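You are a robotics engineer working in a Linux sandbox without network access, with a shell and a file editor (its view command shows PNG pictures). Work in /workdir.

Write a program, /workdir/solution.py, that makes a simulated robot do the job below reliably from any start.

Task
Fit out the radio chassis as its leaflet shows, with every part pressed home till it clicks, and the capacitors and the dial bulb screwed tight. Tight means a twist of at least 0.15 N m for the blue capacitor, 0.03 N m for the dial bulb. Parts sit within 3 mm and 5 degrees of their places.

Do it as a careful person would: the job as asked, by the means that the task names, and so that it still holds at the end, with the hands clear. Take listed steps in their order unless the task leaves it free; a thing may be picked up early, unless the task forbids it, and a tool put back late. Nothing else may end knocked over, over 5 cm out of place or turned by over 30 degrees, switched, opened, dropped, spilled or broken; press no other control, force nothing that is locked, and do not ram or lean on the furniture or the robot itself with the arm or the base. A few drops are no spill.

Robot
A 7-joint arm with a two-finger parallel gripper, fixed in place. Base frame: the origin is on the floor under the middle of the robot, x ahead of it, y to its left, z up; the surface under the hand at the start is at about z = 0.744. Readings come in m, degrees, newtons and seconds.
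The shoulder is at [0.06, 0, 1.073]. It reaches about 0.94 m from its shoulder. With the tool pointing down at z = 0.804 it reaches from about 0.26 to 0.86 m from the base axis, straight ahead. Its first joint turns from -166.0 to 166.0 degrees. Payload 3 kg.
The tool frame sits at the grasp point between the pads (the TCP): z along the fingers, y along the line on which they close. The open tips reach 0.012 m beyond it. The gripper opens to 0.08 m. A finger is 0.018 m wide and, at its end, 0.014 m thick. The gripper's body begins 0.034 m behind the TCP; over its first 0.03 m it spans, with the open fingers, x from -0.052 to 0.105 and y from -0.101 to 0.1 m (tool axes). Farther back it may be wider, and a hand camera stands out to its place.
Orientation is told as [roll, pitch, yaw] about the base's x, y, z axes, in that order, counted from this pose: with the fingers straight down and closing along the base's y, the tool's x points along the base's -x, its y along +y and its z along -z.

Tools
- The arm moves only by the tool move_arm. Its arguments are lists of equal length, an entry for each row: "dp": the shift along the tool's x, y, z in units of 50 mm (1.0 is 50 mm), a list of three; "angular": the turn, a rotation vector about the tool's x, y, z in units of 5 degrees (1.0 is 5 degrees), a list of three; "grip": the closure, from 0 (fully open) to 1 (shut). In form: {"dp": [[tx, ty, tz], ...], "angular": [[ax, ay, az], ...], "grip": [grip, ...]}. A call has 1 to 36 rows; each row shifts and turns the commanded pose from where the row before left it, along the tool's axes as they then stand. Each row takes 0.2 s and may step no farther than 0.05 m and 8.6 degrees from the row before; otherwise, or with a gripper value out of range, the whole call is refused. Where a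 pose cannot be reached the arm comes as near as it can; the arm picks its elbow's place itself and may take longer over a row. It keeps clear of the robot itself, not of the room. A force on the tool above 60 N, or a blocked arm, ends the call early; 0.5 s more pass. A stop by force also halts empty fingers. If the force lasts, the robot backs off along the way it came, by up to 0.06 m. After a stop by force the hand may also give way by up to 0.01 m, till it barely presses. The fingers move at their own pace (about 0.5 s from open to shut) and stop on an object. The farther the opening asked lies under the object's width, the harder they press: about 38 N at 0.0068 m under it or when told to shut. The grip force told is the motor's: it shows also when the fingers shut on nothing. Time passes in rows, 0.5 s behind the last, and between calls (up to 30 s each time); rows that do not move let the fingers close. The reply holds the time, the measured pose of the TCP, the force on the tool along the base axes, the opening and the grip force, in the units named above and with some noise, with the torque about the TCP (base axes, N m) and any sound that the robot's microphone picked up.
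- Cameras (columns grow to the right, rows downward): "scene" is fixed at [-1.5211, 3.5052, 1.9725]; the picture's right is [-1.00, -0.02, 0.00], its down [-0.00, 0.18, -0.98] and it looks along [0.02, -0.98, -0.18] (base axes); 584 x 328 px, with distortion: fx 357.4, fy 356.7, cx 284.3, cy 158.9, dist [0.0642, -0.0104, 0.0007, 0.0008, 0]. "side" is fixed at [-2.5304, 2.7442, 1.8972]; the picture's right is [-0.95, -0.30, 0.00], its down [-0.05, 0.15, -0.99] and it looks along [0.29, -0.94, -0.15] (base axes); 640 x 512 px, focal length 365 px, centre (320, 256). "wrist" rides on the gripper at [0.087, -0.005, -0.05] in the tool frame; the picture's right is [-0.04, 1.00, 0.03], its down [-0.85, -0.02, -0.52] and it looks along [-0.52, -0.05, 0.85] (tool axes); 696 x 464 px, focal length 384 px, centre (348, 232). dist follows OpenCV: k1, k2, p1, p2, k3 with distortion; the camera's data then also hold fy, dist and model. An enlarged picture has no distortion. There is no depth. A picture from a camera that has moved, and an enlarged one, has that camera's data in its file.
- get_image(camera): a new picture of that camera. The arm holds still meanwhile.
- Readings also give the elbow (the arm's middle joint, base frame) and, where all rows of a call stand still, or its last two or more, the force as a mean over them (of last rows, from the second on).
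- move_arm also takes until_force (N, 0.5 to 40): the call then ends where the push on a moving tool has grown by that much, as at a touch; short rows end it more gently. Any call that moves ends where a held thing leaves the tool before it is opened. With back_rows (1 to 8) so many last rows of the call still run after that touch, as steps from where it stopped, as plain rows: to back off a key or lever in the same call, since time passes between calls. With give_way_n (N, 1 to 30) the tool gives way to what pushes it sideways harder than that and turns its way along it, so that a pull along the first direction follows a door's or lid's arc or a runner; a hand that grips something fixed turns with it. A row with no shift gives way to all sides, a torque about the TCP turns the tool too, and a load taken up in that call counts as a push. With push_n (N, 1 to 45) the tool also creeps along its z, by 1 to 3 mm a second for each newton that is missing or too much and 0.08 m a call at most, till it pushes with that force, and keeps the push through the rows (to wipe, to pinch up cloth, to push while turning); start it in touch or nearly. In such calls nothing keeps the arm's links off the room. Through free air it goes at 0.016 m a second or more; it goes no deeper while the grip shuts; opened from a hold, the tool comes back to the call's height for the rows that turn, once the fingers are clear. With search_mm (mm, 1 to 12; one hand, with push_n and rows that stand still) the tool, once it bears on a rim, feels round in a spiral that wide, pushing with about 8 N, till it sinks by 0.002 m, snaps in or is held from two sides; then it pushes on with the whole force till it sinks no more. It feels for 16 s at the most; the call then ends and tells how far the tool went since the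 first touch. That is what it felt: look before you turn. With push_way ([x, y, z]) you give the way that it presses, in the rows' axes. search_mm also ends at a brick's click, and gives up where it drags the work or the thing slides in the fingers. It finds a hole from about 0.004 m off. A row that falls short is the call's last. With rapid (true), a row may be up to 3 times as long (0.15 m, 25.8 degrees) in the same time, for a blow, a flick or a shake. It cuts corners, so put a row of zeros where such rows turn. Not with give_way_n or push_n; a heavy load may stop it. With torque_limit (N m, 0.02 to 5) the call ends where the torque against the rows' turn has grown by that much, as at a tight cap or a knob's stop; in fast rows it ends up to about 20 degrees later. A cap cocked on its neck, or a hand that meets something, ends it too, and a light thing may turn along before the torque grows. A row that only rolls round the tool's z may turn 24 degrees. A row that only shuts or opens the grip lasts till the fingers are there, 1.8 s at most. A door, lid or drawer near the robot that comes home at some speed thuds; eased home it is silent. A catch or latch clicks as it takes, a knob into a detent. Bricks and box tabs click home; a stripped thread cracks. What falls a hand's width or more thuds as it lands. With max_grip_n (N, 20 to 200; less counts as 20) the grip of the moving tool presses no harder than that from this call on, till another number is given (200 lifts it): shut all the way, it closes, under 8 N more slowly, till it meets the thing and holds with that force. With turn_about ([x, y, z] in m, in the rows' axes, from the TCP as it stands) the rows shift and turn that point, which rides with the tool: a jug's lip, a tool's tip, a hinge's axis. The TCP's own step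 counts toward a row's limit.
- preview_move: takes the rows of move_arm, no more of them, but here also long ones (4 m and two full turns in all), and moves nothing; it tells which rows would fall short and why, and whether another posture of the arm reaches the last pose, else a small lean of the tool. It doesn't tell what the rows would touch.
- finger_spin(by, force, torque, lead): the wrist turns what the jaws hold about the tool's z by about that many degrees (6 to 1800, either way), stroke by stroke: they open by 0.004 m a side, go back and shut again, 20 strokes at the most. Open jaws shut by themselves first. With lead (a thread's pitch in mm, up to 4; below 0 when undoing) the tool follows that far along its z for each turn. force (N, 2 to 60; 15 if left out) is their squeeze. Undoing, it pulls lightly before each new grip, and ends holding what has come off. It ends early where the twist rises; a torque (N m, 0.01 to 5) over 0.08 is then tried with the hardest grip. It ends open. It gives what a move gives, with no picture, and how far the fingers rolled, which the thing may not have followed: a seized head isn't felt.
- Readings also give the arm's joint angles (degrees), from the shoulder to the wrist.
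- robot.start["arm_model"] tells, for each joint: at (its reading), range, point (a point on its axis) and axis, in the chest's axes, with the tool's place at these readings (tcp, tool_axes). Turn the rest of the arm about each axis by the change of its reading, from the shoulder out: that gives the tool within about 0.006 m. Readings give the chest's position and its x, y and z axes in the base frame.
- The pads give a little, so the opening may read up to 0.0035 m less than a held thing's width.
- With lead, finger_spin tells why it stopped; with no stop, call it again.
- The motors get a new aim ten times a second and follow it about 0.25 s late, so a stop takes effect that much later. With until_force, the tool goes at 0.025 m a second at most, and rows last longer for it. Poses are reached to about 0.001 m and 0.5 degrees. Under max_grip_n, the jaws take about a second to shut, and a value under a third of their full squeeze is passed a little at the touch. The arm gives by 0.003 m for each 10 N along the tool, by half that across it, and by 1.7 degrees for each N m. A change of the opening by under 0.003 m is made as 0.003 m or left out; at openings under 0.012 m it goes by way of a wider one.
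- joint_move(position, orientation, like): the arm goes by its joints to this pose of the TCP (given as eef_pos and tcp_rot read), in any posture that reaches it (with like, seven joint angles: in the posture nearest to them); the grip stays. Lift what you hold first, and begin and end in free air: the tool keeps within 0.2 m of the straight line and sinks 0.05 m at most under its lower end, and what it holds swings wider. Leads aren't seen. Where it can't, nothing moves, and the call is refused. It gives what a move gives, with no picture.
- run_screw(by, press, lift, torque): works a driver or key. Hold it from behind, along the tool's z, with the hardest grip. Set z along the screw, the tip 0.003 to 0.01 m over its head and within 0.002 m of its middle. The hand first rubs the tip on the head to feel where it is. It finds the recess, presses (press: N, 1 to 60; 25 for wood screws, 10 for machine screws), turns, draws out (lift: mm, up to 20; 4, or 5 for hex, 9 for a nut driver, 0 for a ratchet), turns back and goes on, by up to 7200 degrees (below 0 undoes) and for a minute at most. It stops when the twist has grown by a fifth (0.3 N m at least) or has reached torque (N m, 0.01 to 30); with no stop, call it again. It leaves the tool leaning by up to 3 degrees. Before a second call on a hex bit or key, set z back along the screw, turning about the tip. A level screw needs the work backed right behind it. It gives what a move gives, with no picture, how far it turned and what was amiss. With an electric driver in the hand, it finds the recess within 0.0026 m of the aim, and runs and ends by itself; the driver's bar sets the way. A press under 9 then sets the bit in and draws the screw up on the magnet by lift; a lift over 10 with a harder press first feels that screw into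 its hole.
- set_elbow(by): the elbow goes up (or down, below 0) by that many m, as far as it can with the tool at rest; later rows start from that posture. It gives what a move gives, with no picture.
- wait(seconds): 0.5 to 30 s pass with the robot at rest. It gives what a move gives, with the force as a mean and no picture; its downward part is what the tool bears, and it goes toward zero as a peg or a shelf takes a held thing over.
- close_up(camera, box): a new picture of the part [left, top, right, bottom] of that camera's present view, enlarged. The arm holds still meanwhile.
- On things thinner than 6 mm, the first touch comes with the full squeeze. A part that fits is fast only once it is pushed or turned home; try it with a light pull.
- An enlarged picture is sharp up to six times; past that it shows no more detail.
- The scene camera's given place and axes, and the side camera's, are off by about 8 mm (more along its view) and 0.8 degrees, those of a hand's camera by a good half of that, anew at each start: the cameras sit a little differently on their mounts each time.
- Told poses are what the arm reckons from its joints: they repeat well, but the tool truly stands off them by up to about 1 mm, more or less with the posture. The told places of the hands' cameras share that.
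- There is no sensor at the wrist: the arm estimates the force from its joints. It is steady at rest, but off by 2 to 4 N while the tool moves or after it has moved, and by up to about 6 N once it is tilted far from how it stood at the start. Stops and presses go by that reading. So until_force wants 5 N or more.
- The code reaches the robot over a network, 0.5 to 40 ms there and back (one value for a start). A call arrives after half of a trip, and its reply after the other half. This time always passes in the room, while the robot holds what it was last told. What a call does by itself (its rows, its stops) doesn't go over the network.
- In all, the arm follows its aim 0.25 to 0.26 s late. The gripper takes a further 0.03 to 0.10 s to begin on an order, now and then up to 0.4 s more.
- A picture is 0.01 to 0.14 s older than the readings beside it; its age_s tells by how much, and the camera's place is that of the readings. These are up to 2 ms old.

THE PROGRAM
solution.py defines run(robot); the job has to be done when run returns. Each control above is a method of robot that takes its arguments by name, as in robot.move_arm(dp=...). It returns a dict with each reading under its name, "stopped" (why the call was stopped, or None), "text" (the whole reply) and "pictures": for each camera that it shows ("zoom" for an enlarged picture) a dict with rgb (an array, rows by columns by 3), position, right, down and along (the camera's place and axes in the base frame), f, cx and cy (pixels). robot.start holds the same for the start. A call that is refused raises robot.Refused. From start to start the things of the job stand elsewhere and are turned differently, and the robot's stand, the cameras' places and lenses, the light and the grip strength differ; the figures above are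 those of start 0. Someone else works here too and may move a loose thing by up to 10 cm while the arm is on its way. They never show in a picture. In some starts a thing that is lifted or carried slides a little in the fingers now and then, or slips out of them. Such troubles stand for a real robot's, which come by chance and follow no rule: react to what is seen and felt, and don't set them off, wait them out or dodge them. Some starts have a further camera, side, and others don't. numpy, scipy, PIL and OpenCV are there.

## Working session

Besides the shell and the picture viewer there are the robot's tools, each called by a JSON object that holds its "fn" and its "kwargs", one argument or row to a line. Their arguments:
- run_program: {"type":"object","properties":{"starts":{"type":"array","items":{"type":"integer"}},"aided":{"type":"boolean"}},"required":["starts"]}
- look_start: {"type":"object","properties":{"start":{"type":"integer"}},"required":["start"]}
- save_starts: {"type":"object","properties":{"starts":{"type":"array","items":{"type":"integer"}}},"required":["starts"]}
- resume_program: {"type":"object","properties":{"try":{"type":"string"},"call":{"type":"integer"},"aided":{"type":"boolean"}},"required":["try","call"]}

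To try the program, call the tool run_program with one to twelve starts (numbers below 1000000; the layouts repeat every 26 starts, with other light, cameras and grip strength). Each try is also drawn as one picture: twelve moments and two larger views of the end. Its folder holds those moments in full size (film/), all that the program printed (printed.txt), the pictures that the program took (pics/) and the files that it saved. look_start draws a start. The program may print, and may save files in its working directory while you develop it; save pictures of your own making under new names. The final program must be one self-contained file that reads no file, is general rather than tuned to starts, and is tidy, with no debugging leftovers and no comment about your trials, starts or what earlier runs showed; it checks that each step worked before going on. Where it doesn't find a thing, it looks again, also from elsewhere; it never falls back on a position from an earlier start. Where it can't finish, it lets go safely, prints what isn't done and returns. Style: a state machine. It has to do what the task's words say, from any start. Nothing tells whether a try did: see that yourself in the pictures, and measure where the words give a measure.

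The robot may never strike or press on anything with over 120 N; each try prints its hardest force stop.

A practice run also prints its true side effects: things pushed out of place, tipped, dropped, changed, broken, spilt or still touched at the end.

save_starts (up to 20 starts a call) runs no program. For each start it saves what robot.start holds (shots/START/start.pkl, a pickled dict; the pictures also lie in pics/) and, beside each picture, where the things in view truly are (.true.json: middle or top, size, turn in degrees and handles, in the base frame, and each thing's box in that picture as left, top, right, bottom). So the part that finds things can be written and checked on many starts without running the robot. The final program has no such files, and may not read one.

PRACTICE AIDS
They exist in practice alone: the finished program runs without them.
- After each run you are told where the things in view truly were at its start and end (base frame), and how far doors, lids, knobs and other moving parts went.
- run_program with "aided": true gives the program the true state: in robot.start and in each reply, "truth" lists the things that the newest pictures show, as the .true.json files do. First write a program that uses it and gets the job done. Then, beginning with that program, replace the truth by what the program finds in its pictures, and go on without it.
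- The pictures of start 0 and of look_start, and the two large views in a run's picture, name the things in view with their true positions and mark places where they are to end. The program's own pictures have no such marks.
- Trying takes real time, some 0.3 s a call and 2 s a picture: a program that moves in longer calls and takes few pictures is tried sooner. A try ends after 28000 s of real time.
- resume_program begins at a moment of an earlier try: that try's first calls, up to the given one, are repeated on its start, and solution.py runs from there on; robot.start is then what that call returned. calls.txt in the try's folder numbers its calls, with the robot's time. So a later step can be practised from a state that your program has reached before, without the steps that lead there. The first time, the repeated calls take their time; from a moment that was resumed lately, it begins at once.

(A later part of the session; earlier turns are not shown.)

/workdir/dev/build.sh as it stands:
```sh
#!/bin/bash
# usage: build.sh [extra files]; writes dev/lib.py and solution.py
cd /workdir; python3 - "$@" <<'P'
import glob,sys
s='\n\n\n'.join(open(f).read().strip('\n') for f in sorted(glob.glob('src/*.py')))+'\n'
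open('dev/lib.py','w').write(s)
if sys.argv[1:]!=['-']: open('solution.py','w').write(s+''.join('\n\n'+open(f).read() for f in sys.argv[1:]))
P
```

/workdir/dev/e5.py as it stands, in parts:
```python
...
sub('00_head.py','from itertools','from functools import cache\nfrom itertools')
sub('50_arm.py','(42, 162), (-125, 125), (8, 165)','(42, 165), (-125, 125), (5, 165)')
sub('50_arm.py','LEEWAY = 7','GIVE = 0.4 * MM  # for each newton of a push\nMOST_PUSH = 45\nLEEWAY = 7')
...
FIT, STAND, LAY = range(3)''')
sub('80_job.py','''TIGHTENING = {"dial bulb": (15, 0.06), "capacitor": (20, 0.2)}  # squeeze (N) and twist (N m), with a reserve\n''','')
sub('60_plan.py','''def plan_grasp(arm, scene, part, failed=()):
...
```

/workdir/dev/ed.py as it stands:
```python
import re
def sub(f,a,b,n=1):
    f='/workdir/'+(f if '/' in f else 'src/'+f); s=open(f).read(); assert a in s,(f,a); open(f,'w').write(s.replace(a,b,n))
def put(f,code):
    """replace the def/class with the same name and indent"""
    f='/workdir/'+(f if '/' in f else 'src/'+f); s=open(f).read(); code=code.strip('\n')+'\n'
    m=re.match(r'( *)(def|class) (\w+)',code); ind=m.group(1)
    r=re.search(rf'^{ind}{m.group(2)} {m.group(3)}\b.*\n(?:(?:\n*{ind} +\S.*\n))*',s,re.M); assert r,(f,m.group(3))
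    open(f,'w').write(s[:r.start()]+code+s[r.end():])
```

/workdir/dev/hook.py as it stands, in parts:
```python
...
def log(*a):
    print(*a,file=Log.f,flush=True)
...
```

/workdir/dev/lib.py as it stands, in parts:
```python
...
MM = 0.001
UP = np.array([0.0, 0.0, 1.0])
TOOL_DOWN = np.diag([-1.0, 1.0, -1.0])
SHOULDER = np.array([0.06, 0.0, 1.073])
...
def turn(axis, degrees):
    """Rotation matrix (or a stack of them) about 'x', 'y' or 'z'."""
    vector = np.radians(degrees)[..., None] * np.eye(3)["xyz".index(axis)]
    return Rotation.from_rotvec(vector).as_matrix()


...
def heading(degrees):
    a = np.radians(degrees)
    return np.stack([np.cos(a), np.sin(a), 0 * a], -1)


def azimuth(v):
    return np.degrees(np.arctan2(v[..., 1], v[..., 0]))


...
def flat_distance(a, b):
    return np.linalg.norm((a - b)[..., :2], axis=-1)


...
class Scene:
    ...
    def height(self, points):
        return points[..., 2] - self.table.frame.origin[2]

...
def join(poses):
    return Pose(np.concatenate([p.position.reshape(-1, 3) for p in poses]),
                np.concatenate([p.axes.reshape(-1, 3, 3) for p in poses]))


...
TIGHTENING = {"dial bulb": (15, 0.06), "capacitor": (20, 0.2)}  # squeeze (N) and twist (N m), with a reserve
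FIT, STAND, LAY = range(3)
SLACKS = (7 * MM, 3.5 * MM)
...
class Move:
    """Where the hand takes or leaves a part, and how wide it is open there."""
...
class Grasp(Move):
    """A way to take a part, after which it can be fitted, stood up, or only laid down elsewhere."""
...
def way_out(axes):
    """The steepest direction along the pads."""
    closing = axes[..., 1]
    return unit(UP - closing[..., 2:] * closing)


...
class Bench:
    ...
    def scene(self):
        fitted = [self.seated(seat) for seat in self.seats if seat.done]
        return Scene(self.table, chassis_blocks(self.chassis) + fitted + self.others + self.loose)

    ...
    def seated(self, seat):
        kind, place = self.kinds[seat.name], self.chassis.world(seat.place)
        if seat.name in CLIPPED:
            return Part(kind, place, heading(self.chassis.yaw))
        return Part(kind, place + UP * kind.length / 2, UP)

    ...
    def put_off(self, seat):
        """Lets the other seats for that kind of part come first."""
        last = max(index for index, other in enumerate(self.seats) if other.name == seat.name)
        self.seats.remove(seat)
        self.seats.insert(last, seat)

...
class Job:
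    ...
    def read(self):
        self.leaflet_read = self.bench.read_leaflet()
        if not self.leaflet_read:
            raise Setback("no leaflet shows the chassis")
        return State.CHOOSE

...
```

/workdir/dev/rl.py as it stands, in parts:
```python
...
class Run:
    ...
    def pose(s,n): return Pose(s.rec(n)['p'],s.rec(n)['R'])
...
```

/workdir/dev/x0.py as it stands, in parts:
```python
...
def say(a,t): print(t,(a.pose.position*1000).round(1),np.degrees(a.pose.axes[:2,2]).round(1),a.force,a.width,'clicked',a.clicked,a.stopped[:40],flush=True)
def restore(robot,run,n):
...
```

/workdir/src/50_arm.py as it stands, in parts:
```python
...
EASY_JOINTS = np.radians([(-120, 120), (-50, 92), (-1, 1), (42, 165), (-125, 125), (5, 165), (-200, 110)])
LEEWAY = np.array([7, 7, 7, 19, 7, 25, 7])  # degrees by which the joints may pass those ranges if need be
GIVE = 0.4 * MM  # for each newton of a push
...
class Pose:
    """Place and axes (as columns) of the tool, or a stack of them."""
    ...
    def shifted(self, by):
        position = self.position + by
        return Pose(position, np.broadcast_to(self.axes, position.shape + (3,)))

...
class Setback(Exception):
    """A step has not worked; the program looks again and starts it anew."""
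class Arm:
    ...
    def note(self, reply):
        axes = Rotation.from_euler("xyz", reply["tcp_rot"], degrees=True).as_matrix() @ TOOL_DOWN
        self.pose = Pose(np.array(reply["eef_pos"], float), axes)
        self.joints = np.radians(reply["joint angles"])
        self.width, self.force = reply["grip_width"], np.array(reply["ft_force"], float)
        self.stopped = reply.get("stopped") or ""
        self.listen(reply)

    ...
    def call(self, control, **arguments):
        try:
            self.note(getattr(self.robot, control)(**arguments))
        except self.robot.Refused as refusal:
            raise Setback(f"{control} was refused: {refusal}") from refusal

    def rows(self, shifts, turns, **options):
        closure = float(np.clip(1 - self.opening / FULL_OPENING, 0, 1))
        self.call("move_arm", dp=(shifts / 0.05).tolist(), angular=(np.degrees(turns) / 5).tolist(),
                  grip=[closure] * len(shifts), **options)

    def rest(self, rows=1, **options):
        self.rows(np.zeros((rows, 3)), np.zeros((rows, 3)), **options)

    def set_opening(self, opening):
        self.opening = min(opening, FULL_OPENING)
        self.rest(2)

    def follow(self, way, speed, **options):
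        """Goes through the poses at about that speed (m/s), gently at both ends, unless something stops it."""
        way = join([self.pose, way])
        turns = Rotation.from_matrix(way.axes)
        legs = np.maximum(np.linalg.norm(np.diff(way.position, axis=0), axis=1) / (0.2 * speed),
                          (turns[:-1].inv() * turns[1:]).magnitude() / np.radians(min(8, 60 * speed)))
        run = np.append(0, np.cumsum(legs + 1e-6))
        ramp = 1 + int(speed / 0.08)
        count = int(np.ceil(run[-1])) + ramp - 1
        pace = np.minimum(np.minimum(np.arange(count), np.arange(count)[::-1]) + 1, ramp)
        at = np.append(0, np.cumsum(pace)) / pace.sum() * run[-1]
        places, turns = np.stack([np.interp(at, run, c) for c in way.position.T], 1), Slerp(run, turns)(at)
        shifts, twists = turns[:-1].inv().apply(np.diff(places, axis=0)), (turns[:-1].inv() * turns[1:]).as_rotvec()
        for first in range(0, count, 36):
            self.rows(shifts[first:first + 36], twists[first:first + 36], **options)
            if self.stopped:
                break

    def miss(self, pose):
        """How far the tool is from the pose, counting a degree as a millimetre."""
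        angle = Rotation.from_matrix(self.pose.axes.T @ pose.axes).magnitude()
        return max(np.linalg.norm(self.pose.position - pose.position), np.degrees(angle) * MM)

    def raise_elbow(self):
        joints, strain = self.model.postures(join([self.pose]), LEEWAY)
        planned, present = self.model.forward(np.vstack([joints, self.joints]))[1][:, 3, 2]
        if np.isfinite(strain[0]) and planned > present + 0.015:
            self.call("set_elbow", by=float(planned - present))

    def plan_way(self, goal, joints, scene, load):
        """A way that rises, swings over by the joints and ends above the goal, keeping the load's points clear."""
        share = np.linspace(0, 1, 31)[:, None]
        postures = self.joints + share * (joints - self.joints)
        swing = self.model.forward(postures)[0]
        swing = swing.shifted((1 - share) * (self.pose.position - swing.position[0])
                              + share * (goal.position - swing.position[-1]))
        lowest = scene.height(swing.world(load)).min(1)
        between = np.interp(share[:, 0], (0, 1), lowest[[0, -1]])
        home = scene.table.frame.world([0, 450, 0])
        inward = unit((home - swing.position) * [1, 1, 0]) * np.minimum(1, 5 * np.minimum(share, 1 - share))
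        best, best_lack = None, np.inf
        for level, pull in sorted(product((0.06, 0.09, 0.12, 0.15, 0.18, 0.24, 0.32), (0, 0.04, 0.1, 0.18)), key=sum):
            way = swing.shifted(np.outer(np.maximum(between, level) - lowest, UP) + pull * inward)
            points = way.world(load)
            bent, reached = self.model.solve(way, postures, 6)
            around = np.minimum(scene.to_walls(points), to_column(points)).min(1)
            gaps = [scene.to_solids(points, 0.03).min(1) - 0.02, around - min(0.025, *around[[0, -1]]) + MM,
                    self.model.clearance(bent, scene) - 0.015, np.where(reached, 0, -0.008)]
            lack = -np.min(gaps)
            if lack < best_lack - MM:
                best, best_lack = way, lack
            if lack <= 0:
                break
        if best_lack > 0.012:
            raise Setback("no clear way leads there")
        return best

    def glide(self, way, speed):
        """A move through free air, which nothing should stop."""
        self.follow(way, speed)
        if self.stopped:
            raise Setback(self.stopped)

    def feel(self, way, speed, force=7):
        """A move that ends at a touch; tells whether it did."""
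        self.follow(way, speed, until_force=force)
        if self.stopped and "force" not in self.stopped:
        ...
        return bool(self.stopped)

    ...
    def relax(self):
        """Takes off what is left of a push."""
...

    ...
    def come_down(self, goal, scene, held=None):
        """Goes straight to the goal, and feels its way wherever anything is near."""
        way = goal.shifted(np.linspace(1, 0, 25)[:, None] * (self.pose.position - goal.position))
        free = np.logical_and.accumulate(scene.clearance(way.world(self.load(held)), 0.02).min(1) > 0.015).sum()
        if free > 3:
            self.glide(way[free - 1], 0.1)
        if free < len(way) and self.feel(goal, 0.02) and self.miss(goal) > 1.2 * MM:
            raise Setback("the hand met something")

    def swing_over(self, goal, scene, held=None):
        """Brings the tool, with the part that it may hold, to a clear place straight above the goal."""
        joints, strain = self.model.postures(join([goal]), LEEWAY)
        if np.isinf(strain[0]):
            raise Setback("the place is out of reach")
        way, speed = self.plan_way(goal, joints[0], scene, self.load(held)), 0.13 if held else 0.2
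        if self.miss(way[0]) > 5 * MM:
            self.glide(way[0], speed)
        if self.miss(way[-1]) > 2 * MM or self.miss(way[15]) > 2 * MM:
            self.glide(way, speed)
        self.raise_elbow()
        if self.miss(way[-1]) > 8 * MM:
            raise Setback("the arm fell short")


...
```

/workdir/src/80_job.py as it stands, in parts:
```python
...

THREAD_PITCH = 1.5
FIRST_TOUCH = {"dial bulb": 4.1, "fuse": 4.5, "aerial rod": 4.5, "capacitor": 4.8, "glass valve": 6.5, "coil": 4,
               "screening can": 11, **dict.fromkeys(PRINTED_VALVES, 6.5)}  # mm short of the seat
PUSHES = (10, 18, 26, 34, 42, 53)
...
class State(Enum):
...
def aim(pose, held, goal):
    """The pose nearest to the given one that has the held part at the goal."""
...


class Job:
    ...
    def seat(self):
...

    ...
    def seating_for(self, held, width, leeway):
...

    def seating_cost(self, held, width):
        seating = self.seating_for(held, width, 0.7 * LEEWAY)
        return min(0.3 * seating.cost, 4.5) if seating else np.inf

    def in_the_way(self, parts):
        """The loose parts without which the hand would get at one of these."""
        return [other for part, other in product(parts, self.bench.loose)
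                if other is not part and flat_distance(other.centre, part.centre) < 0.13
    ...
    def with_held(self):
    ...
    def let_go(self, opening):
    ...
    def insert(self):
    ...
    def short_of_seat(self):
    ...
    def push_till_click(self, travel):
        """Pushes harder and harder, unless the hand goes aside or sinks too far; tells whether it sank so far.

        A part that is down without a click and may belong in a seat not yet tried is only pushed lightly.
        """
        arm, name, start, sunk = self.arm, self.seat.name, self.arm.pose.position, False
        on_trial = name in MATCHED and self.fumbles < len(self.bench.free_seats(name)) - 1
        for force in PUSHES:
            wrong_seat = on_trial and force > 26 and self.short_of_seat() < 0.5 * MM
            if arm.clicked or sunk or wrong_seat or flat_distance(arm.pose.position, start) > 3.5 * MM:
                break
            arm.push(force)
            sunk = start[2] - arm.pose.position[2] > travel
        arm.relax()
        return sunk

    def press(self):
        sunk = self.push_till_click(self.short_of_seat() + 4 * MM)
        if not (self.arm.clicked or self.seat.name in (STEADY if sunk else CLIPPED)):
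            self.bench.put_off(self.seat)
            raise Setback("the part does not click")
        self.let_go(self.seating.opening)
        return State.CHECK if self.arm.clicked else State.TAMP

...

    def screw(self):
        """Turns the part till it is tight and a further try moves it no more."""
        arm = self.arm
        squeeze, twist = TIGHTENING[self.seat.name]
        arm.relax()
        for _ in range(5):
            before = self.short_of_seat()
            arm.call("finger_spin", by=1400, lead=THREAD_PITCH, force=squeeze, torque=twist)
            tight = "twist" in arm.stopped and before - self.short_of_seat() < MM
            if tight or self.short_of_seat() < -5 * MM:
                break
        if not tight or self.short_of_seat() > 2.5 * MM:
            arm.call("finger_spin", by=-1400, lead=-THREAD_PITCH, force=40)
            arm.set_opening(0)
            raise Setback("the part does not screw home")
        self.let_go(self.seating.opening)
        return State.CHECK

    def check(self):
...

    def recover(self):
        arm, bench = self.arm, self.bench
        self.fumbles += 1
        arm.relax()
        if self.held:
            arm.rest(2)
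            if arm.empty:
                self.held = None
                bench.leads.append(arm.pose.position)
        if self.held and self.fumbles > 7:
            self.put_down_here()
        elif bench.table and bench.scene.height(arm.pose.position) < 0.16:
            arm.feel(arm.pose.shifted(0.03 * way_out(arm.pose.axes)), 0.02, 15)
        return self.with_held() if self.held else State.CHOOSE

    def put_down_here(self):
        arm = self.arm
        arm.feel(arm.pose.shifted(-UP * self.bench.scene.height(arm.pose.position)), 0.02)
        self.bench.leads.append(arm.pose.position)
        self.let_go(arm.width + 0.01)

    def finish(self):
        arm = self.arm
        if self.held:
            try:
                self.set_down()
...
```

```bash
cd /workdir; n=$(grep -n "#1197 p228" runs/038_start83/log.txt | head -1 | cut -d: -f1); sed -n "$((n-3)),$((n+44))p" runs/038_start83/log.txt | sed -E 's/T \[[^]]*\]//; s/mean force: \[[^]]*\]//; s/  +/ /g' | cut -c1-300 | head -48
```

```text
 #1195 move_arm {'until_force': 7} [546. 154.2 839.4] F [-0.4, -1.2, 2.1] w 0.0311 | stopped in row 2: UF
 !! SETBACK the part does not click [0.546 0.154 0.839] [ 32. 18. -13. 136. 10. 27. -53.]
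[1872s #1195 p228 cpu80] RECOVER screening can
[1875s #1197 p228 cpu80] INSERT screening can
 #1200 set_elbow {'by': 0.07172664109558968} [294.4 129.2 944.7] F [-0.8, -0.6, 0.1] w 0.0311 | out of reach, approached as far as the arm can: row 1
 held screening can s0.74 tilt 1 (true 0) err [-0.1 -0.2 0.1] | prior [-0.4 -0.3 0.4] slid 0.8
 chassis True moved [ 0.2 -0.2 -0.1] 0.12 err [-0.1 -0.4]
 #1204 move_arm {} [294.7 129.7 925.9] F [-0.9, -1.1, 0.1] w 0.0311 | out of reach, approached as far as the arm can: row 3 (row 3: the arm would meet the robot's body; short by 0.007 m and 0.0 degrees)
 #1205 move_arm {'until_force': 7} [294.8 129.7 926.1] F [-0.8, -1.1, 0.0] w 0.0311 | out of reach, approached as far as the arm can: row 1 (row 1: the arm would meet the robot's body; short by 0.003 m and 0.0 degrees)
 held screening can s0.77 tilt 0 (true 1) err [-0.3 -0.9 -0.6] | prior [-0.2 -0.9 -0.3] slid 0.3
 chassis True moved [ 0.3 -0. 0.1] 0.04 err [ 0.2 -0.5]
 #1208 move_arm {} [294.8 129.7 926.1] F [-0.8, -1.2, -0.2] w 0.0311 | out of reach, approached as far as the arm can: row 1 (row 1: the arm would meet the robot's body; short by 0.004 m and 0.0 degrees)
 #1211 move_arm {'push_n': 10} [294.8 129.7 926.1] F [-0.8, -1.2, -0.1] w 0.0311 | out of reach, approached as far as the arm can: row 1 (row 1: the arm would meet the robot's body; short by 0.0 m and 0.0 degrees)
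 #1212 move_arm {'push_n': 10, 'search_mm': 3} [294.8 129.7 926.1] F [-0.7, -1.3, -0.1] w 0.0311 | / out of reach, approached as far as the arm can: row 1, 2, 3, 4 (row 1: the arm would meet the robot's body; short by 0.0 m and 0.0 degrees)
 !! SETBACK the part has not entered its seat [0.295 0.13 0.926] [ 75. -63. -63. 174. -60. 65. 6.]
[1913s #1212 p230 cpu81] RECOVER screening can
[1914s #1213 p230 cpu81] INSERT screening can
 #1216 set_elbow {'by': 0.18655634511093688} [294.7 129.6 944.1] F [-1.1, -0.7, 1.9] w 0.0307 | out of reach, approached as far as the arm can: row 1
 held screening can s0.77 tilt 0 (true 1) err [-0.1 0.5 0.6] | prior [-0.4 0.6 0.4] slid 0.4
 chassis True moved [-0.1 -0.4 0.1] -0.07 err [ 0.1 -0.8]
 #1221 move_arm {'until_force': 7} [294.8 129.3 906.7] F [-1.7, -1.1, 0.7] w 0.0307 | out of reach, approached as far as the arm can: row 5 (row 5: the arm would meet the robot's body; short by 0.003 m and 0.0 degrees)
 held screening can s0.76 tilt 0 (true 1) err [-0.4 -0.2 -0. ] | prior [-0.3 0. 0.1] slid 0.2
 chassis True moved [0.1 0.5 0. ] -0.02 err [ 0.2 -0.4]
 #1224 move_arm {} [294.8 129.3 906.8] F [-1.5, -1.3, 0.7] w 0.0307 | out of reach, approached as far as the arm can: row 1 (row 1: the arm would meet the robot's body; short by 0.004 m and 0.0 degrees)
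 #1227 move_arm {'push_n': 10} [294.8 129.3 906.8] F [-1.4, -1.0, 0.7] w 0.0307 | out of reach, approached as far as the arm can: row 1 (row 1: the arm would meet the robot's body; short by 0.0 m and 0.0 degrees)
 #1228 move_arm {'push_n': 10, 'search_mm': 3} [294.8 129.3 906.8] F [-1.7, -1.0, 0.6] w 0.0307 | / out of reach, approached as far as the arm can: row 1, 2, 3, 4 (row 1: the arm would meet the robot's body; short by 0.0 m and 0.0 degrees)
 !! SETBACK the part has not entered its seat [0.295 0.129 0.907] [ 75. -54. -64. 174. -59. 58. -86.]
[1950s #1228 p232 cpu81] RECOVER screening can
[1951s #1229 p232 cpu81] INSERT screening can
 #1232 set_elbow {'by': 0.10015301526821618} [295. 130.1 945.2] F [-1.5, -0.1, 0.5] w 0.0307 | out of reach, approached as far as the arm can: row 1
 held screening can s0.78 tilt 0 (true 1) err [-0.2 -0.4 0.3] | prior [-0.2 -0.4 0.6] slid 0.2
 chassis True moved [-0.3 0.1 -0.1] 0.03 err [-0.1 -0.3]
 #1237 move_arm {'until_force': 7} [294.6 129.2 909.2] F [0.1, -0.4, -0.4] w 0.0307 | out of reach, approached as far as the arm can: row 4 (row 4: the arm would meet the robot's body; short by 0.004 m and 0.0 degrees)
 held screening can s0.76 tilt 0 (true 1) err [-0.8 -0.1 0.6] | prior [-0.8 -0.2 0.4] slid 0.2
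 chassis True moved [ 0.1 -0.2 0. ] -0.03 err [ 0. -0.5]
 #1240 move_arm {} [294.6 129.2 909.2] F [0.1, -0.4, -0.2] w 0.0307 | out of reach, approached as far as the arm can: row 1 (row 1: the arm would meet the robot's body; short by 0.004 m and 0.0 degrees)
 #1243 move_arm {'push_n': 10} [294.6 129.2 909.2] F [0.3, -0.6, -0.2] w 0.0307 | out of reach, approached as far as the arm can: row 1 (row 1: the arm would meet the robot's body; short by 0.0 m and 0.0 degrees)
 #1244 move_arm {'push_n': 10, 'search_mm': 3} [294.6 129.1 905.9] F [0.4, -0.4, -0.6] w 0.0307 | / out of reach, approached as far as the arm can: row 1, 2, 3, 4 (row 1: the arm would meet the robot's body; short by 0.0 m and 0.0 degrees)
 !! SETBACK the part has not entered its seat [0.295 0.129 0.906] [ 76. -56. -66. 174. -61. 59. -85.]
[1985s #1244 p234 cpu81] RECOVER screening can
[1986s #1245 p234 cpu81] SET_DOWN screening can
 held screening can s0.72 tilt 0 (true 1) err [ 0.3 -0.2 0.1] | prior [ 0.3 -0.2 0.1] slid 0.2
 #1252 move_arm {'until_force': 7} [347.9 402.2 795.6] F [-1.4, 0.2, 0.2] w 0.0307 | stopped in row 13: UF
[2001s #1254 p235 cpu82] INSPECT screening can
 #1256 move_arm {} [350.5 413.5 936.8] F [-0.9, -2.3, -0.3] w 0.0447 | out of reach, approached as far as the arm can: row 9 (row 9: joint 1 at its end (1 is at the shoulder); short by 0.021 m and 7.0 degrees)
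 #1257 set_elbow {'by': 0.08208639551593855} [350.8 413.4 936.8] F [-1.2, -2.2, 0.1] w 0.0447 | out of reach, approached as far as the arm can: row 1
 !! SETBACK the arm fell short [0.351 0.413 0.937] [ 164. -44. -92. 140. -100. 85. -36.]
[2006s #1257 p235 cpu82] RECOVER screening can
```

```bash
cd /workdir; for f in runs/0{29,32,33,34,35,38}*/log.txt; do awk -v f=$f '/^\[/{st=$5" "$6} /out of reach,/{s=$0; sub(/.*as far as the arm can: /,"",s); print substr(f,6,11),st,$1,$2,substr(s,1,110)}' $f; done | grep -v 038_start83 | head -30; grep -h "stopped in row" runs/0{29,32,33,34,35,38}*/log.txt | grep -v "UF\|left the tool" | sed -E 's/T \[[^]]*\]//; s/mean force: \[[^]]*\]//; s/  +/ /g' | cut -c1-260 | head
```

```text
033_start2/ OVERLOOK dial #8 move_arm row 18 (row 18: the arm would meet the robot's body; short by 0.0 m and 7.0 degrees)
 #951 move_arm {'push_n': 34} [555. 107.2 843.6] F [-2.8, 3.4, 3.6] w 0.0296 | / stops so far: 1, the hardest at 91 N / stopped in row 4: the force on the tool passed its limit at 91 N (the readings are from after the stop); the commanded pose is now the measu
 #972 move_arm {'until_force': 7} [560.1 -14.8 844.4] F [-0.2, -0.4, 1.4] w 0.0294 | stops so far: 2, the hardest at 91 N / stopped in row 2: the force on the tool passed its limit at 60 N (the readings are from after the stop); the commanded pose is now the m
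 #700 move_arm {'push_n': 34} [717.8 30.2 862.1] F [-1.0, -0.7, 0.6] w 0.021 | / heard: snap / stops so far: 1, the hardest at 60 N / stopped in row 3: the force on the tool passed its limit at 60 N (the readings are from after the stop); the commanded pose is
 #196 move_arm {'push_n': 10, 'search_mm': 3} [526.3 41.2 822.3] F [-1.8, 0.4, 2.7] w 0.0111 | / the tool went since the first touch: [-0.0008, -0.0024, -0.0043] / stopped in row 4: it sank and bears again, or is held from two sides; the commanded pose is now 
 #449 move_arm {'push_n': 10, 'search_mm': 3} [583.7 41.6 866.2] F [-2.1, -0.4, 3.2] w 0.0218 | / the tool went since the first touch: [0.0008, 0.0013, -0.0044] / stopped in row 4: it sank and bears again, or is held from two sides; the commanded pose is now t
 #571 move_arm {'push_n': 26} [568.9 98.3 883.2] F [0.0, -0.3, 2.5] w 0.0 | / heard: snap / stopped in row 2: the force on the tool passed its limit at 60 N (the readings are from after the stop); the commanded pose is now the measured one
 #922 move_arm {'push_n': 10, 'search_mm': 3} [453.2 -15.9 839.7] F [0.4, 1.3, 6.5] w 0.0179 | / the tool went since the first touch: [-0.0029, -0.0024, -0.0041] / stopped in row 4: it sank and bears again, or is held from two sides; the commanded pose is now 
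 #190 move_arm {'push_n': 10, 'search_mm': 3} [471.1 512.4 812.9] F [-0.6, 0.1, 0.7] w 0.0119 | / the tool went since the first touch: [-0.0008, -0.0035, -0.003] / stopped in row 4: it sank and bears again, or is held from two sides; the commanded pose is now 
 #314 move_arm {'push_n': 10, 'search_mm': 3} [544.7 418.4 844.4] F [-0.2, -0.1, 0.4] w 0.0258 | / the tool went since the first touch: [-0.0005, -0.0023, -0.0013] / stopped in row 4: it sank and bears again, or is held from two sides; the commanded pose is no
 #182 move_arm {'push_n': 10, 'search_mm': 3} [360.5 200.6 817.6] F [0.0, -0.8, 3.7] w 0.0121 | / the tool went since the first touch: [-0.0006, -0.0029, -0.0052] / stopped in row 4: it sank and bears again, or is held from two sides; the commanded pose is now
```

```bash
cd /workdir; cat dev/cans.py | head -30; python3 dev/cans.py 038 | cut -c1-200 | head -60
```

```text
import sys,re,glob
for f in sum((sorted(glob.glob(f'/workdir/runs/{a}*/log.txt')) for a in sys.argv[1:]),[]):
    L=open(f).read().split('\n'); o=[]; st=''; sh=''
    for l in L:
        if l.startswith('['):
            st=l.split('] ')[1]
            if st=='PRESS screening can': o.append(f' [{sh}]')
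        if 'screening' not in st: continue
        if 'grasp screening can use0' in l: o.append('\n   can:')
        m=re.match(r'\s+short (\S+)',l)
        if m: sh=m.group(1)
        m=re.search(r'move_arm \{(.*?)\} \[(.*?)\]',l)
        if m and st.startswith('INSERT'): z0=float(m.group(2).split()[2]); p0=m.group(2).split()[:2]; o.append(' |@%d,%d'%tuple(float(x) for x in p0)+'*'*('snap' in l))
        if m and st.startswith('PRESS') and 'until' not in l: o.append(' %s:%.1f'%(m.group(1)[-2:],float(sh)+float(m.group(2).split()[2])-z0)+'*'*('snap' in l)+'!'*('limit at' in l))
    print(f.split('/')[3],''.join(o))Traceback (most recent call last):
  File "/workdir/dev/cans.py", line 14, in <module>
    if m and st.startswith('PRESS') and 'until' not in l: o.append(' %s:%.1f'%(m.group(1)[-2:],float(sh)+float(m.group(2).split()[2])-z0)+'*'*('snap' in l)+'!'*('limit at' in l))
                                                                                                                                      ^^
NameError: name 'z0' is not defined
```

```bash
cd /workdir; cat > dev/cans.py <<'E'
import sys,re,glob
# per can: seat xy, [short at touch], force:short ... * snap
for f in sum((sorted(glob.glob(f'/workdir/runs/{a}*/log.txt')) for a in sys.argv[1:]),[]):
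    B=re.split(r'\n(?=\[)',open(f).read()); o=''; 
    for a,b in zip(B,B[1:]):
        if 'CHECK screening' in b.split('\n')[0]: o+='\n    '
        if 'PRESS screening' not in b.split('\n')[0]: continue
        sh=float(re.findall(r'short (\S+) aside',a)[-1]); m=re.findall(r'move_arm \{.*?\} \[(.*?)\]',a)
        P=[(k,np,l) for l in b.split('\n') for k,np in re.findall(r"push_n': (\d+)\} \[(.*?)\]",l)]
        z0=float((m[-1] if m else P[0][1]).split()[2]); xy=(m[-1] if m else P[0][1]).split()[:2]
        o+=' |%d,%d [%.1f%s]'%(float(xy[0]),float(xy[1]),sh,'' if m else '?')+'*'*('snap' in a)+''.join(' %s:%.1f'%(k,sh+float(p.split()[2])-z0)+'*'*('snap' in l)+'!'*('limit at' in l) for k,p,l in P if int(k)>18 or 'snap' in l)
    print(f.split('/')[3],o.rstrip())
E
python3 dev/cans.py 035 038 | cut -c1-260 | head -60
```

```text
035_start59  |680,-255 [-0.3?] 26:-0.4 |701,-135 [1.0?] 18:-0.2*
     |721,-16 [-0.4?] 26:-0.5 |680,-254 [1.2] 26:0.8 34:-0.4*
     |720,-16 [0.9?] 26:-0.3*
035_start66 
035_start67  |515,64 [0.6?] 10:0.6*
     |530,-53 [0.9] 18:-1.0*
     |544,-170 [0.9?] 10:0.9*
035_start68  |602,89 [-1.0?] 26:-1.2 |603,-33 [-0.4?] 26:-0.5 |603,-156 [0.9?] 18:-0.2*
     |602,89 [0.6] 18:-0.8*
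     |602,-33 [0.5] 26:-0.7*
035_start69  |543,300 [-0.4?] 26:-0.4 |529,177 [0.5] 26:-0.8*
     |516,54 [0.8] 18:-0.5*
     |544,301 [11.2] 18:-0.2*
035_start70 
038_start44  |616,-98 [-0.5?] 26:-0.5 |498,-58 [0.1] 26:-0.6 |381,-18 [1.1] 10:-0.6*
     |617,-100 [1.0?] 26:0.9 34:0.8 42:0.0*
     |498,-58 [0.7] 26:0.5 34:0.4 42:-5.0*
038_start83  |295,132 [0.2] 26:-0.2 |421,140 [1.3] 26:0.3 |546,152 [-0.3?] 26:-0.7 34:-0.9 42:-1.0 45:-1.1 |296,128 [-0.3] 26:-0.4 34:-0.5 42:-0.5 45:-0.6 |422,140 [0.8] 26:0.4 34:0.1 42:-0.9*
     |545,154 [-0.6?] 26:-0.9 |297,129 [1.3] 26:-0.1 |547,152 [0.3] 26:0.1 34:-0.3 42:-0.6 45:-0.5 |296,129 [-0.0] 26:-0.2 34:-0.4 42:-1.4*
     |546,154 [0.5?] 26:0.2 34:0.2 42:-0.7*
038_start85  |683,-253 [-0.6?] 26:-0.6 |704,-135 [0.6?] 26:0.4 |723,-16 [-0.5?] 26:-0.7 34:-1.3 42:-2.1 45:-2.1 |682,-254 [2.4] 26:2.2 34:2.1 42:-0.4 45:-0.4 |703,-135 [0.7?] 26:0.4 34:0.3 42:-0.5*
     |723,-17 [1.8] 26:-1.6 |682,-254 [0.6?] 26:0.5 34:0.2 42:-0.9*
     |723,-16 [0.6] 26:0.2 34:-1.3 42:-2.4*
038_start91 
038_start92  |554,117 [-0.1] 26:-0.6 |520,-3 [-0.4] 26:-0.7 |489,-123 [0.6] 10:-0.6*
     |553,117 [0.6?] 10:0.6*
     |521,-2 [-0.2]*
038_start96  |615,-98 [2.2] 26:-1.0 |498,-58 [9.9] 26:-0.6 |379,-18 [1.3] 10:-0.2*
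     |615,-97 [0.9] 26:-0.5*
     |498,-58 [0.9] 18:-0.8*
```

```bash
cd /workdir/dev && export OMP_NUM_THREADS=1 && cat > /tmp/e.py <<'E'
import sys; sys.path.insert(0,'/workdir/dev')
from ed import *
sub('50_arm.py','[7, 7, 7, 19, 7, 25, 7]','[7, 7, 7, 16, 7, 25, 7]')
sub('50_arm.py','''        self.stopped = reply.get("stopped") or ""
''','''        self.stopped, self.rolled = reply.get("stopped") or "", reply.get("fingers rolled", 0)
''')
sub('50_arm.py','''        for first in range(0, count, 36):
            self.rows(shifts[first:first + 36], twists[first:first + 36], **options)
            if self.stopped:
                break
''','''        for first in range(0, count, 36):
            if first and (self.stopped or self.miss(Pose(places[first], turns[first].as_matrix())) > 8 * MM):
                break
            self.rows(shifts[first:first + 36], twists[first:first + 36], **options)
''')
sub('50_arm.py','''            raise Setback("the hand met something")
''','''            raise Setback("the hand met something")
        self.confirm(goal)

    def confirm(self, pose):
        if self.miss(pose) > 8 * MM:
            raise Setback("the arm fell short")
''')
sub('50_arm.py','''        if self.miss(way[-1]) > 8 * MM:
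            raise Setback("the arm fell short")
''','''        self.confirm(way[-1])
''')
sub('50_arm.py','''    def plan_way(self''','''    def unwind(self):
        """If the shoulder has turned far aside, draws the tool up and in, where the elbow can be raised again."""
        bearing = azimuth(self.pose.position - SHOULDER)
        if abs(np.degrees(self.joints[0]) - bearing) > 70:
            for place in (np.append(self.pose.position[:2], SHOULDER[2]), SHOULDER + 0.38 * heading(bearing)):
                self.follow(Pose(place, self.pose.axes), 0.1)
            self.raise_elbow()

    def plan_way(self''')
put('80_job.py','''
    def seating_cost(self, held, width):
        with_ease = self.seating_for(held, width, 0)
        if with_ease:
            return min(0.3 * with_ease.cost, 3)
        return 5.5 if self.seating_for(held, width, 0.7 * LEEWAY) else np.inf
''')
sub('80_job.py','self.short_of_seat() < 0.5 * MM','self.short_of_seat() < 0')
sub('80_job.py','''            self.bench.put_off(self.seat)
''','')
sub('80_job.py','''        self.bench.put_off(self.seat)
''','')
put('80_job.py','''
    def screw(self):
        """Turns the part till it is tight and a further try moves it no more; failing that, turns it out again."""
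        arm, turned = self.arm, 0
        squeeze, twist = TIGHTENING[self.seat.name]
        arm.relax()
        for by, firmness in ((1400, 1), (600, 1), (200, 1), (200, 2), (200, 2)):
            arm.call("finger_spin", by=by, lead=THREAD_PITCH, force=firmness * squeeze, torque=twist)
            turned += arm.rolled
            if "twist" in arm.stopped and arm.rolled < 30:
                if turned < LEAST_TURN:
                    break
                self.let_go(self.seating.opening)
                return State.CHECK
        arm.call("finger_spin", by=-2 * LEAST_TURN, lead=-THREAD_PITCH, force=40)
        arm.set_opening(0)
        raise Setback("the part does not screw home")
''')
sub('80_job.py','THREAD_PITCH = 1.5\n','THREAD_PITCH = 1.5\nLEAST_TURN = 450  # degrees; a thread that binds sooner is crossed\n')
put('80_job.py','''
    def recover(self):
        """Backs off, and goes on with the part if the hand still has it; one that withstands a pull is home."""
        arm, bench = self.arm, self.bench
        self.fumbles += 1
        arm.relax()
        if self.held:
            arm.rest(2)
            if arm.empty:
                self.held = None
                bench.leads.append(arm.pose.position)
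        if self.held and self.fumbles > 7:
            self.put_down_here()
        elif bench.table and bench.scene.height(arm.pose.position) < 0.16:
            if arm.feel(arm.pose.shifted(0.03 * way_out(arm.pose.axes)), 0.02, 15) and self.held:
                bench.leads.append(arm.pose.position)
                self.let_go(arm.width + 2 * SLACKS[1])
                arm.clicked = True
                return State.CHECK
        arm.unwind()
        if not self.held:
            return State.CHOOSE
        bench.put_off(self.seat)
        return self.with_held()
''')
E
python3 /tmp/e.py && cat > x1.py <<'E'
def run(robot):
    job=restore(P(robot,'038_start91'),'038_start91',75); arm=job.arm; b=job.bench; job.grasp=Grasp(arm.pose,0,0,FIT,0.01)
    job.seating=Move(aim(arm.pose,job.held,b.seated(job.seat)),arm.width+.014,0)
    s=State.SCREW
    for i in range(5):
        try: s=getattr(job,s.name.lower())()
        except Setback as e: print(e); s=State.RECOVER
        say(arm,s); print(arm.rolled)
        if s is State.CHOOSE: break
    def go(p,yaw,sp=.1):
        P=Pose(np.array(p),turn('z',yaw)@TOOL_DOWN); arm.follow(P,sp); print(round(float(flat_distance(P.position,SHOULDER)),3),yaw,'miss',round(arm.miss(P)*1000,1),np.degrees(arm.joints).round(),arm.stopped)
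    def at(r,z,b=35): return SHOULDER*[1,1,0]+r*heading(b)+z*UP
    arm.glide(arm.pose.shifted(.1*UP),.1); arm.swing_over(Pose(at(.42,1.0),turn('z',125)@TOOL_DOWN),b.scene)
    for k in range(2):
        go(at(.36,1.),125); arm.call('set_elbow',by=-.15); go(at(.28,.95),125); go(at(.55,.95),125); arm.raise_elbow(); go(at(.6,.93,55),125)
        arm.unwind(); print('unwound',np.degrees(arm.joints).round()); go(at(.6,.95,55),125); arm.raise_elbow(); print(np.degrees(arm.joints).round())
E
./build.sh dev/hook.py dev/x0.py dev/x1.py
```

```text
(no output)
```

{"fn": "resume_program", "kwargs": {
  "try": "038_start91",
  "call": 308,
  "aided": true
}}

```text
start 91: the program ran to its end; ended at 630 s after 29 calls; force stops 0; side effects: none; picture: runs/039_start91/film.png
truly, at the start (base frame, m): radio chassis middle [0.578, 0.038, 0.793], turned -3.0 degrees; red valve middle [0.458, 0.27, 0.76], turned -125.0 degrees; grey valve middle [0.555, 0.32, 0.76], turned -166.0 degrees; gold valve middle [0.477, 0.346, 0.76], turned 142.0 degrees; small glass valve middle [0.535, 0.205, 0.78], turned 159.0 degrees; small glass valve middle [0.442, 0.196, 0.754], turned -132.0 degrees; small glass valve middle [0.767, 0.169, 0.754], turned 29.0 degrees; screening can middle [0.701, -0.127, 0.76], turned -167.0 degrees; screening can middle [0.842, -0.107, 0.76], turned 141.0 degrees; screening can middle [0.498, -0.161, 0.76], turned -72.0 degrees; copper coil middle [0.776, 0.394, 0.76], turned -44.0 degrees; copper coil middle [0.83, 0.321, 0.76], turned -51.0 degrees; blue capacitor middle [0.463, -0.266, 0.758], turned 109.0 degrees; blue capacitor middle [0.579, -0.348, 0.758], turned -81.0 degrees; dial bulb middle [0.776, -0.335, 0.751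], turned -81.0 degrees; white fuse middle [0.759, -0.218, 0.772], turned 112.0 degrees
truly, at the end (base frame, m): radio chassis middle [0.576, 0.038, 0.793], turned -3.0 degrees; gold valve middle [0.477, 0.346, 0.76], turned 142.0 degrees; letter l block middle [0.457, 0.464, 0.756], turned -92.0 degrees; iron type frame middle [0.465, 0.619, 0.755], turned -98.0 degrees; spacing bar middle [0.612, 0.671, 0.752], turned -63.0 degrees; red locking wedge middle [0.684, 0.414, 0.764], turned -109.0 degrees; valve holder middle [0.628, 0.253, 0.752], turned -78.0 degrees; bookplate leaflet middle [0.777, 0.708, 0.869], turned -62.0 degrees
State.CHECK [640.3  33.9 899.1] [-0.2  0.2] [ 0.9 -1.7 -1.6] 0.0393 clicked False 
0
State.CHOOSE [640.3  33.8 898.8] [-0.2  0.2] [ 0.8 -1.7 -1.5] 0.0393 clicked False 
0
0.36 125 miss 0.4 [ 32. -28.   3. 158.   2.  50. -91.] 
0.28 125 miss 0.6 [ 89. -70. -63. 169. -60.  75. -46.] 
0.55 125 miss 0.5 [139. -56. -93. 121. -61.  71. -51.] 
0.6 125 miss 25.0 [164. -73. -91. 112. -74.  83. -31.] 
unwound [ 72. -31. -18. 148. -10.  63. -64.]
0.6 125 miss 2.4 [ 72.  18. -19. 115.   7.  48. -75.] 
[ 72.  18. -19. 115.   7.  48. -75.]
0.36 125 miss 1.4 [ 61. -31. -26. 157. -17.  52. -77.] 
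0.28 125 miss 0.6 [ 91. -74. -65. 169. -63.  79. -45.] 
0.55 125 miss 1.5 [139. -61. -92. 120. -65.  74. -50.] 
0.6 125 miss 25.7 [164. -74. -90. 112. -75.  84. -30.] 
unwound [ 72. -31. -18. 148. -10.  63. -64.]
0.6 125 miss 1.0 [ 72.  18. -18. 115.   7.  49. -75.] 
[ 72.  18. -18. 115.   7.  49. -75.]
```

```bash
cd /workdir && ls dev src && wc -l src/* && grep -n -i "spin\|rolled\|SCREW" runs/039_start91/log.txt | head -20
```

```text
dev:
base.py
brief.sh
build.sh
cans.py
chk.py
e1.py
e2.py
e3.py
e4.py
e5.py
ed.py
hook.py
leaf.py
leaf2.py
lib.py
mont.py
p1.py
p2.py
p3.py
p4.py
p5.py
ph.py
pr.sh
q1.py
r1.py
rl.py
st.py
stress.py
t1.py
t10.py
t11.py
t12.py
t13.py
t14.py
t15.py
t16.py
t17.py
t18.py
t19.py
t2.py
t20.py
t21.py
t22.py
t23.py
t24.py
t25.py
t26.py
t27.py
t28.py
t29.py
t3.py
t30.py
t31.py
t32.py
t33.py
t4.py
t40.py
t41.py
t42.py
t43.py
t44.py
t45.py
t46.py
t47.py
t48.py
t49.py
t5.py
t50.py
t51.py
t6.py
t7.py
t8.py
t9.py
t_cal.py
util.py
x0.py
x1.py
x2.py

src:
00_head.py
10_view.py
20_chassis.py
25_room.py
30_parts.py
40_scene.py
42_search.py
50_arm.py
60_plan.py
70_bench.py
80_job.py
    97 src/00_head.py
   147 src/10_view.py
    88 src/20_chassis.py
   120 src/25_room.py
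   235 src/30_parts.py
    78 src/40_scene.py
   178 src/42_search.py
   349 src/50_arm.py
   224 src/60_plan.py
   252 src/70_bench.py
   416 src/80_job.py
  2184 total
1:[0s #0 p0 cpu1] SCREW capacitor
2:      #1 finger_spin {'by': 1400, 'lead': 1.5, 'force': 20, 'torque': 0.2} [640.7  34.3 854.1] F [1.2, -2.6, -0.2] T [0.31, 0.12, 0.02] w 0.0403 | mean force: [1.24, -2.47, -0.31] / fingers rolled: 1010.0 / strokes: 8 / stopped: the twist at the wrist rose to the torque asked for
3:      #2 finger_spin {'by': 600, 'lead': 1.5, 'force': 20, 'torque': 0.2} [640.8  34.3 854.2] F [0.5, -1.5, -1.1] T [0.17, 0.06, -0.03] w 0.0393 | mean force: [0.49, -1.48, -1.04] / fingers rolled: 2.0 / strokes: 2 / stopped: the twist at the wrist rose to the torque asked for
```

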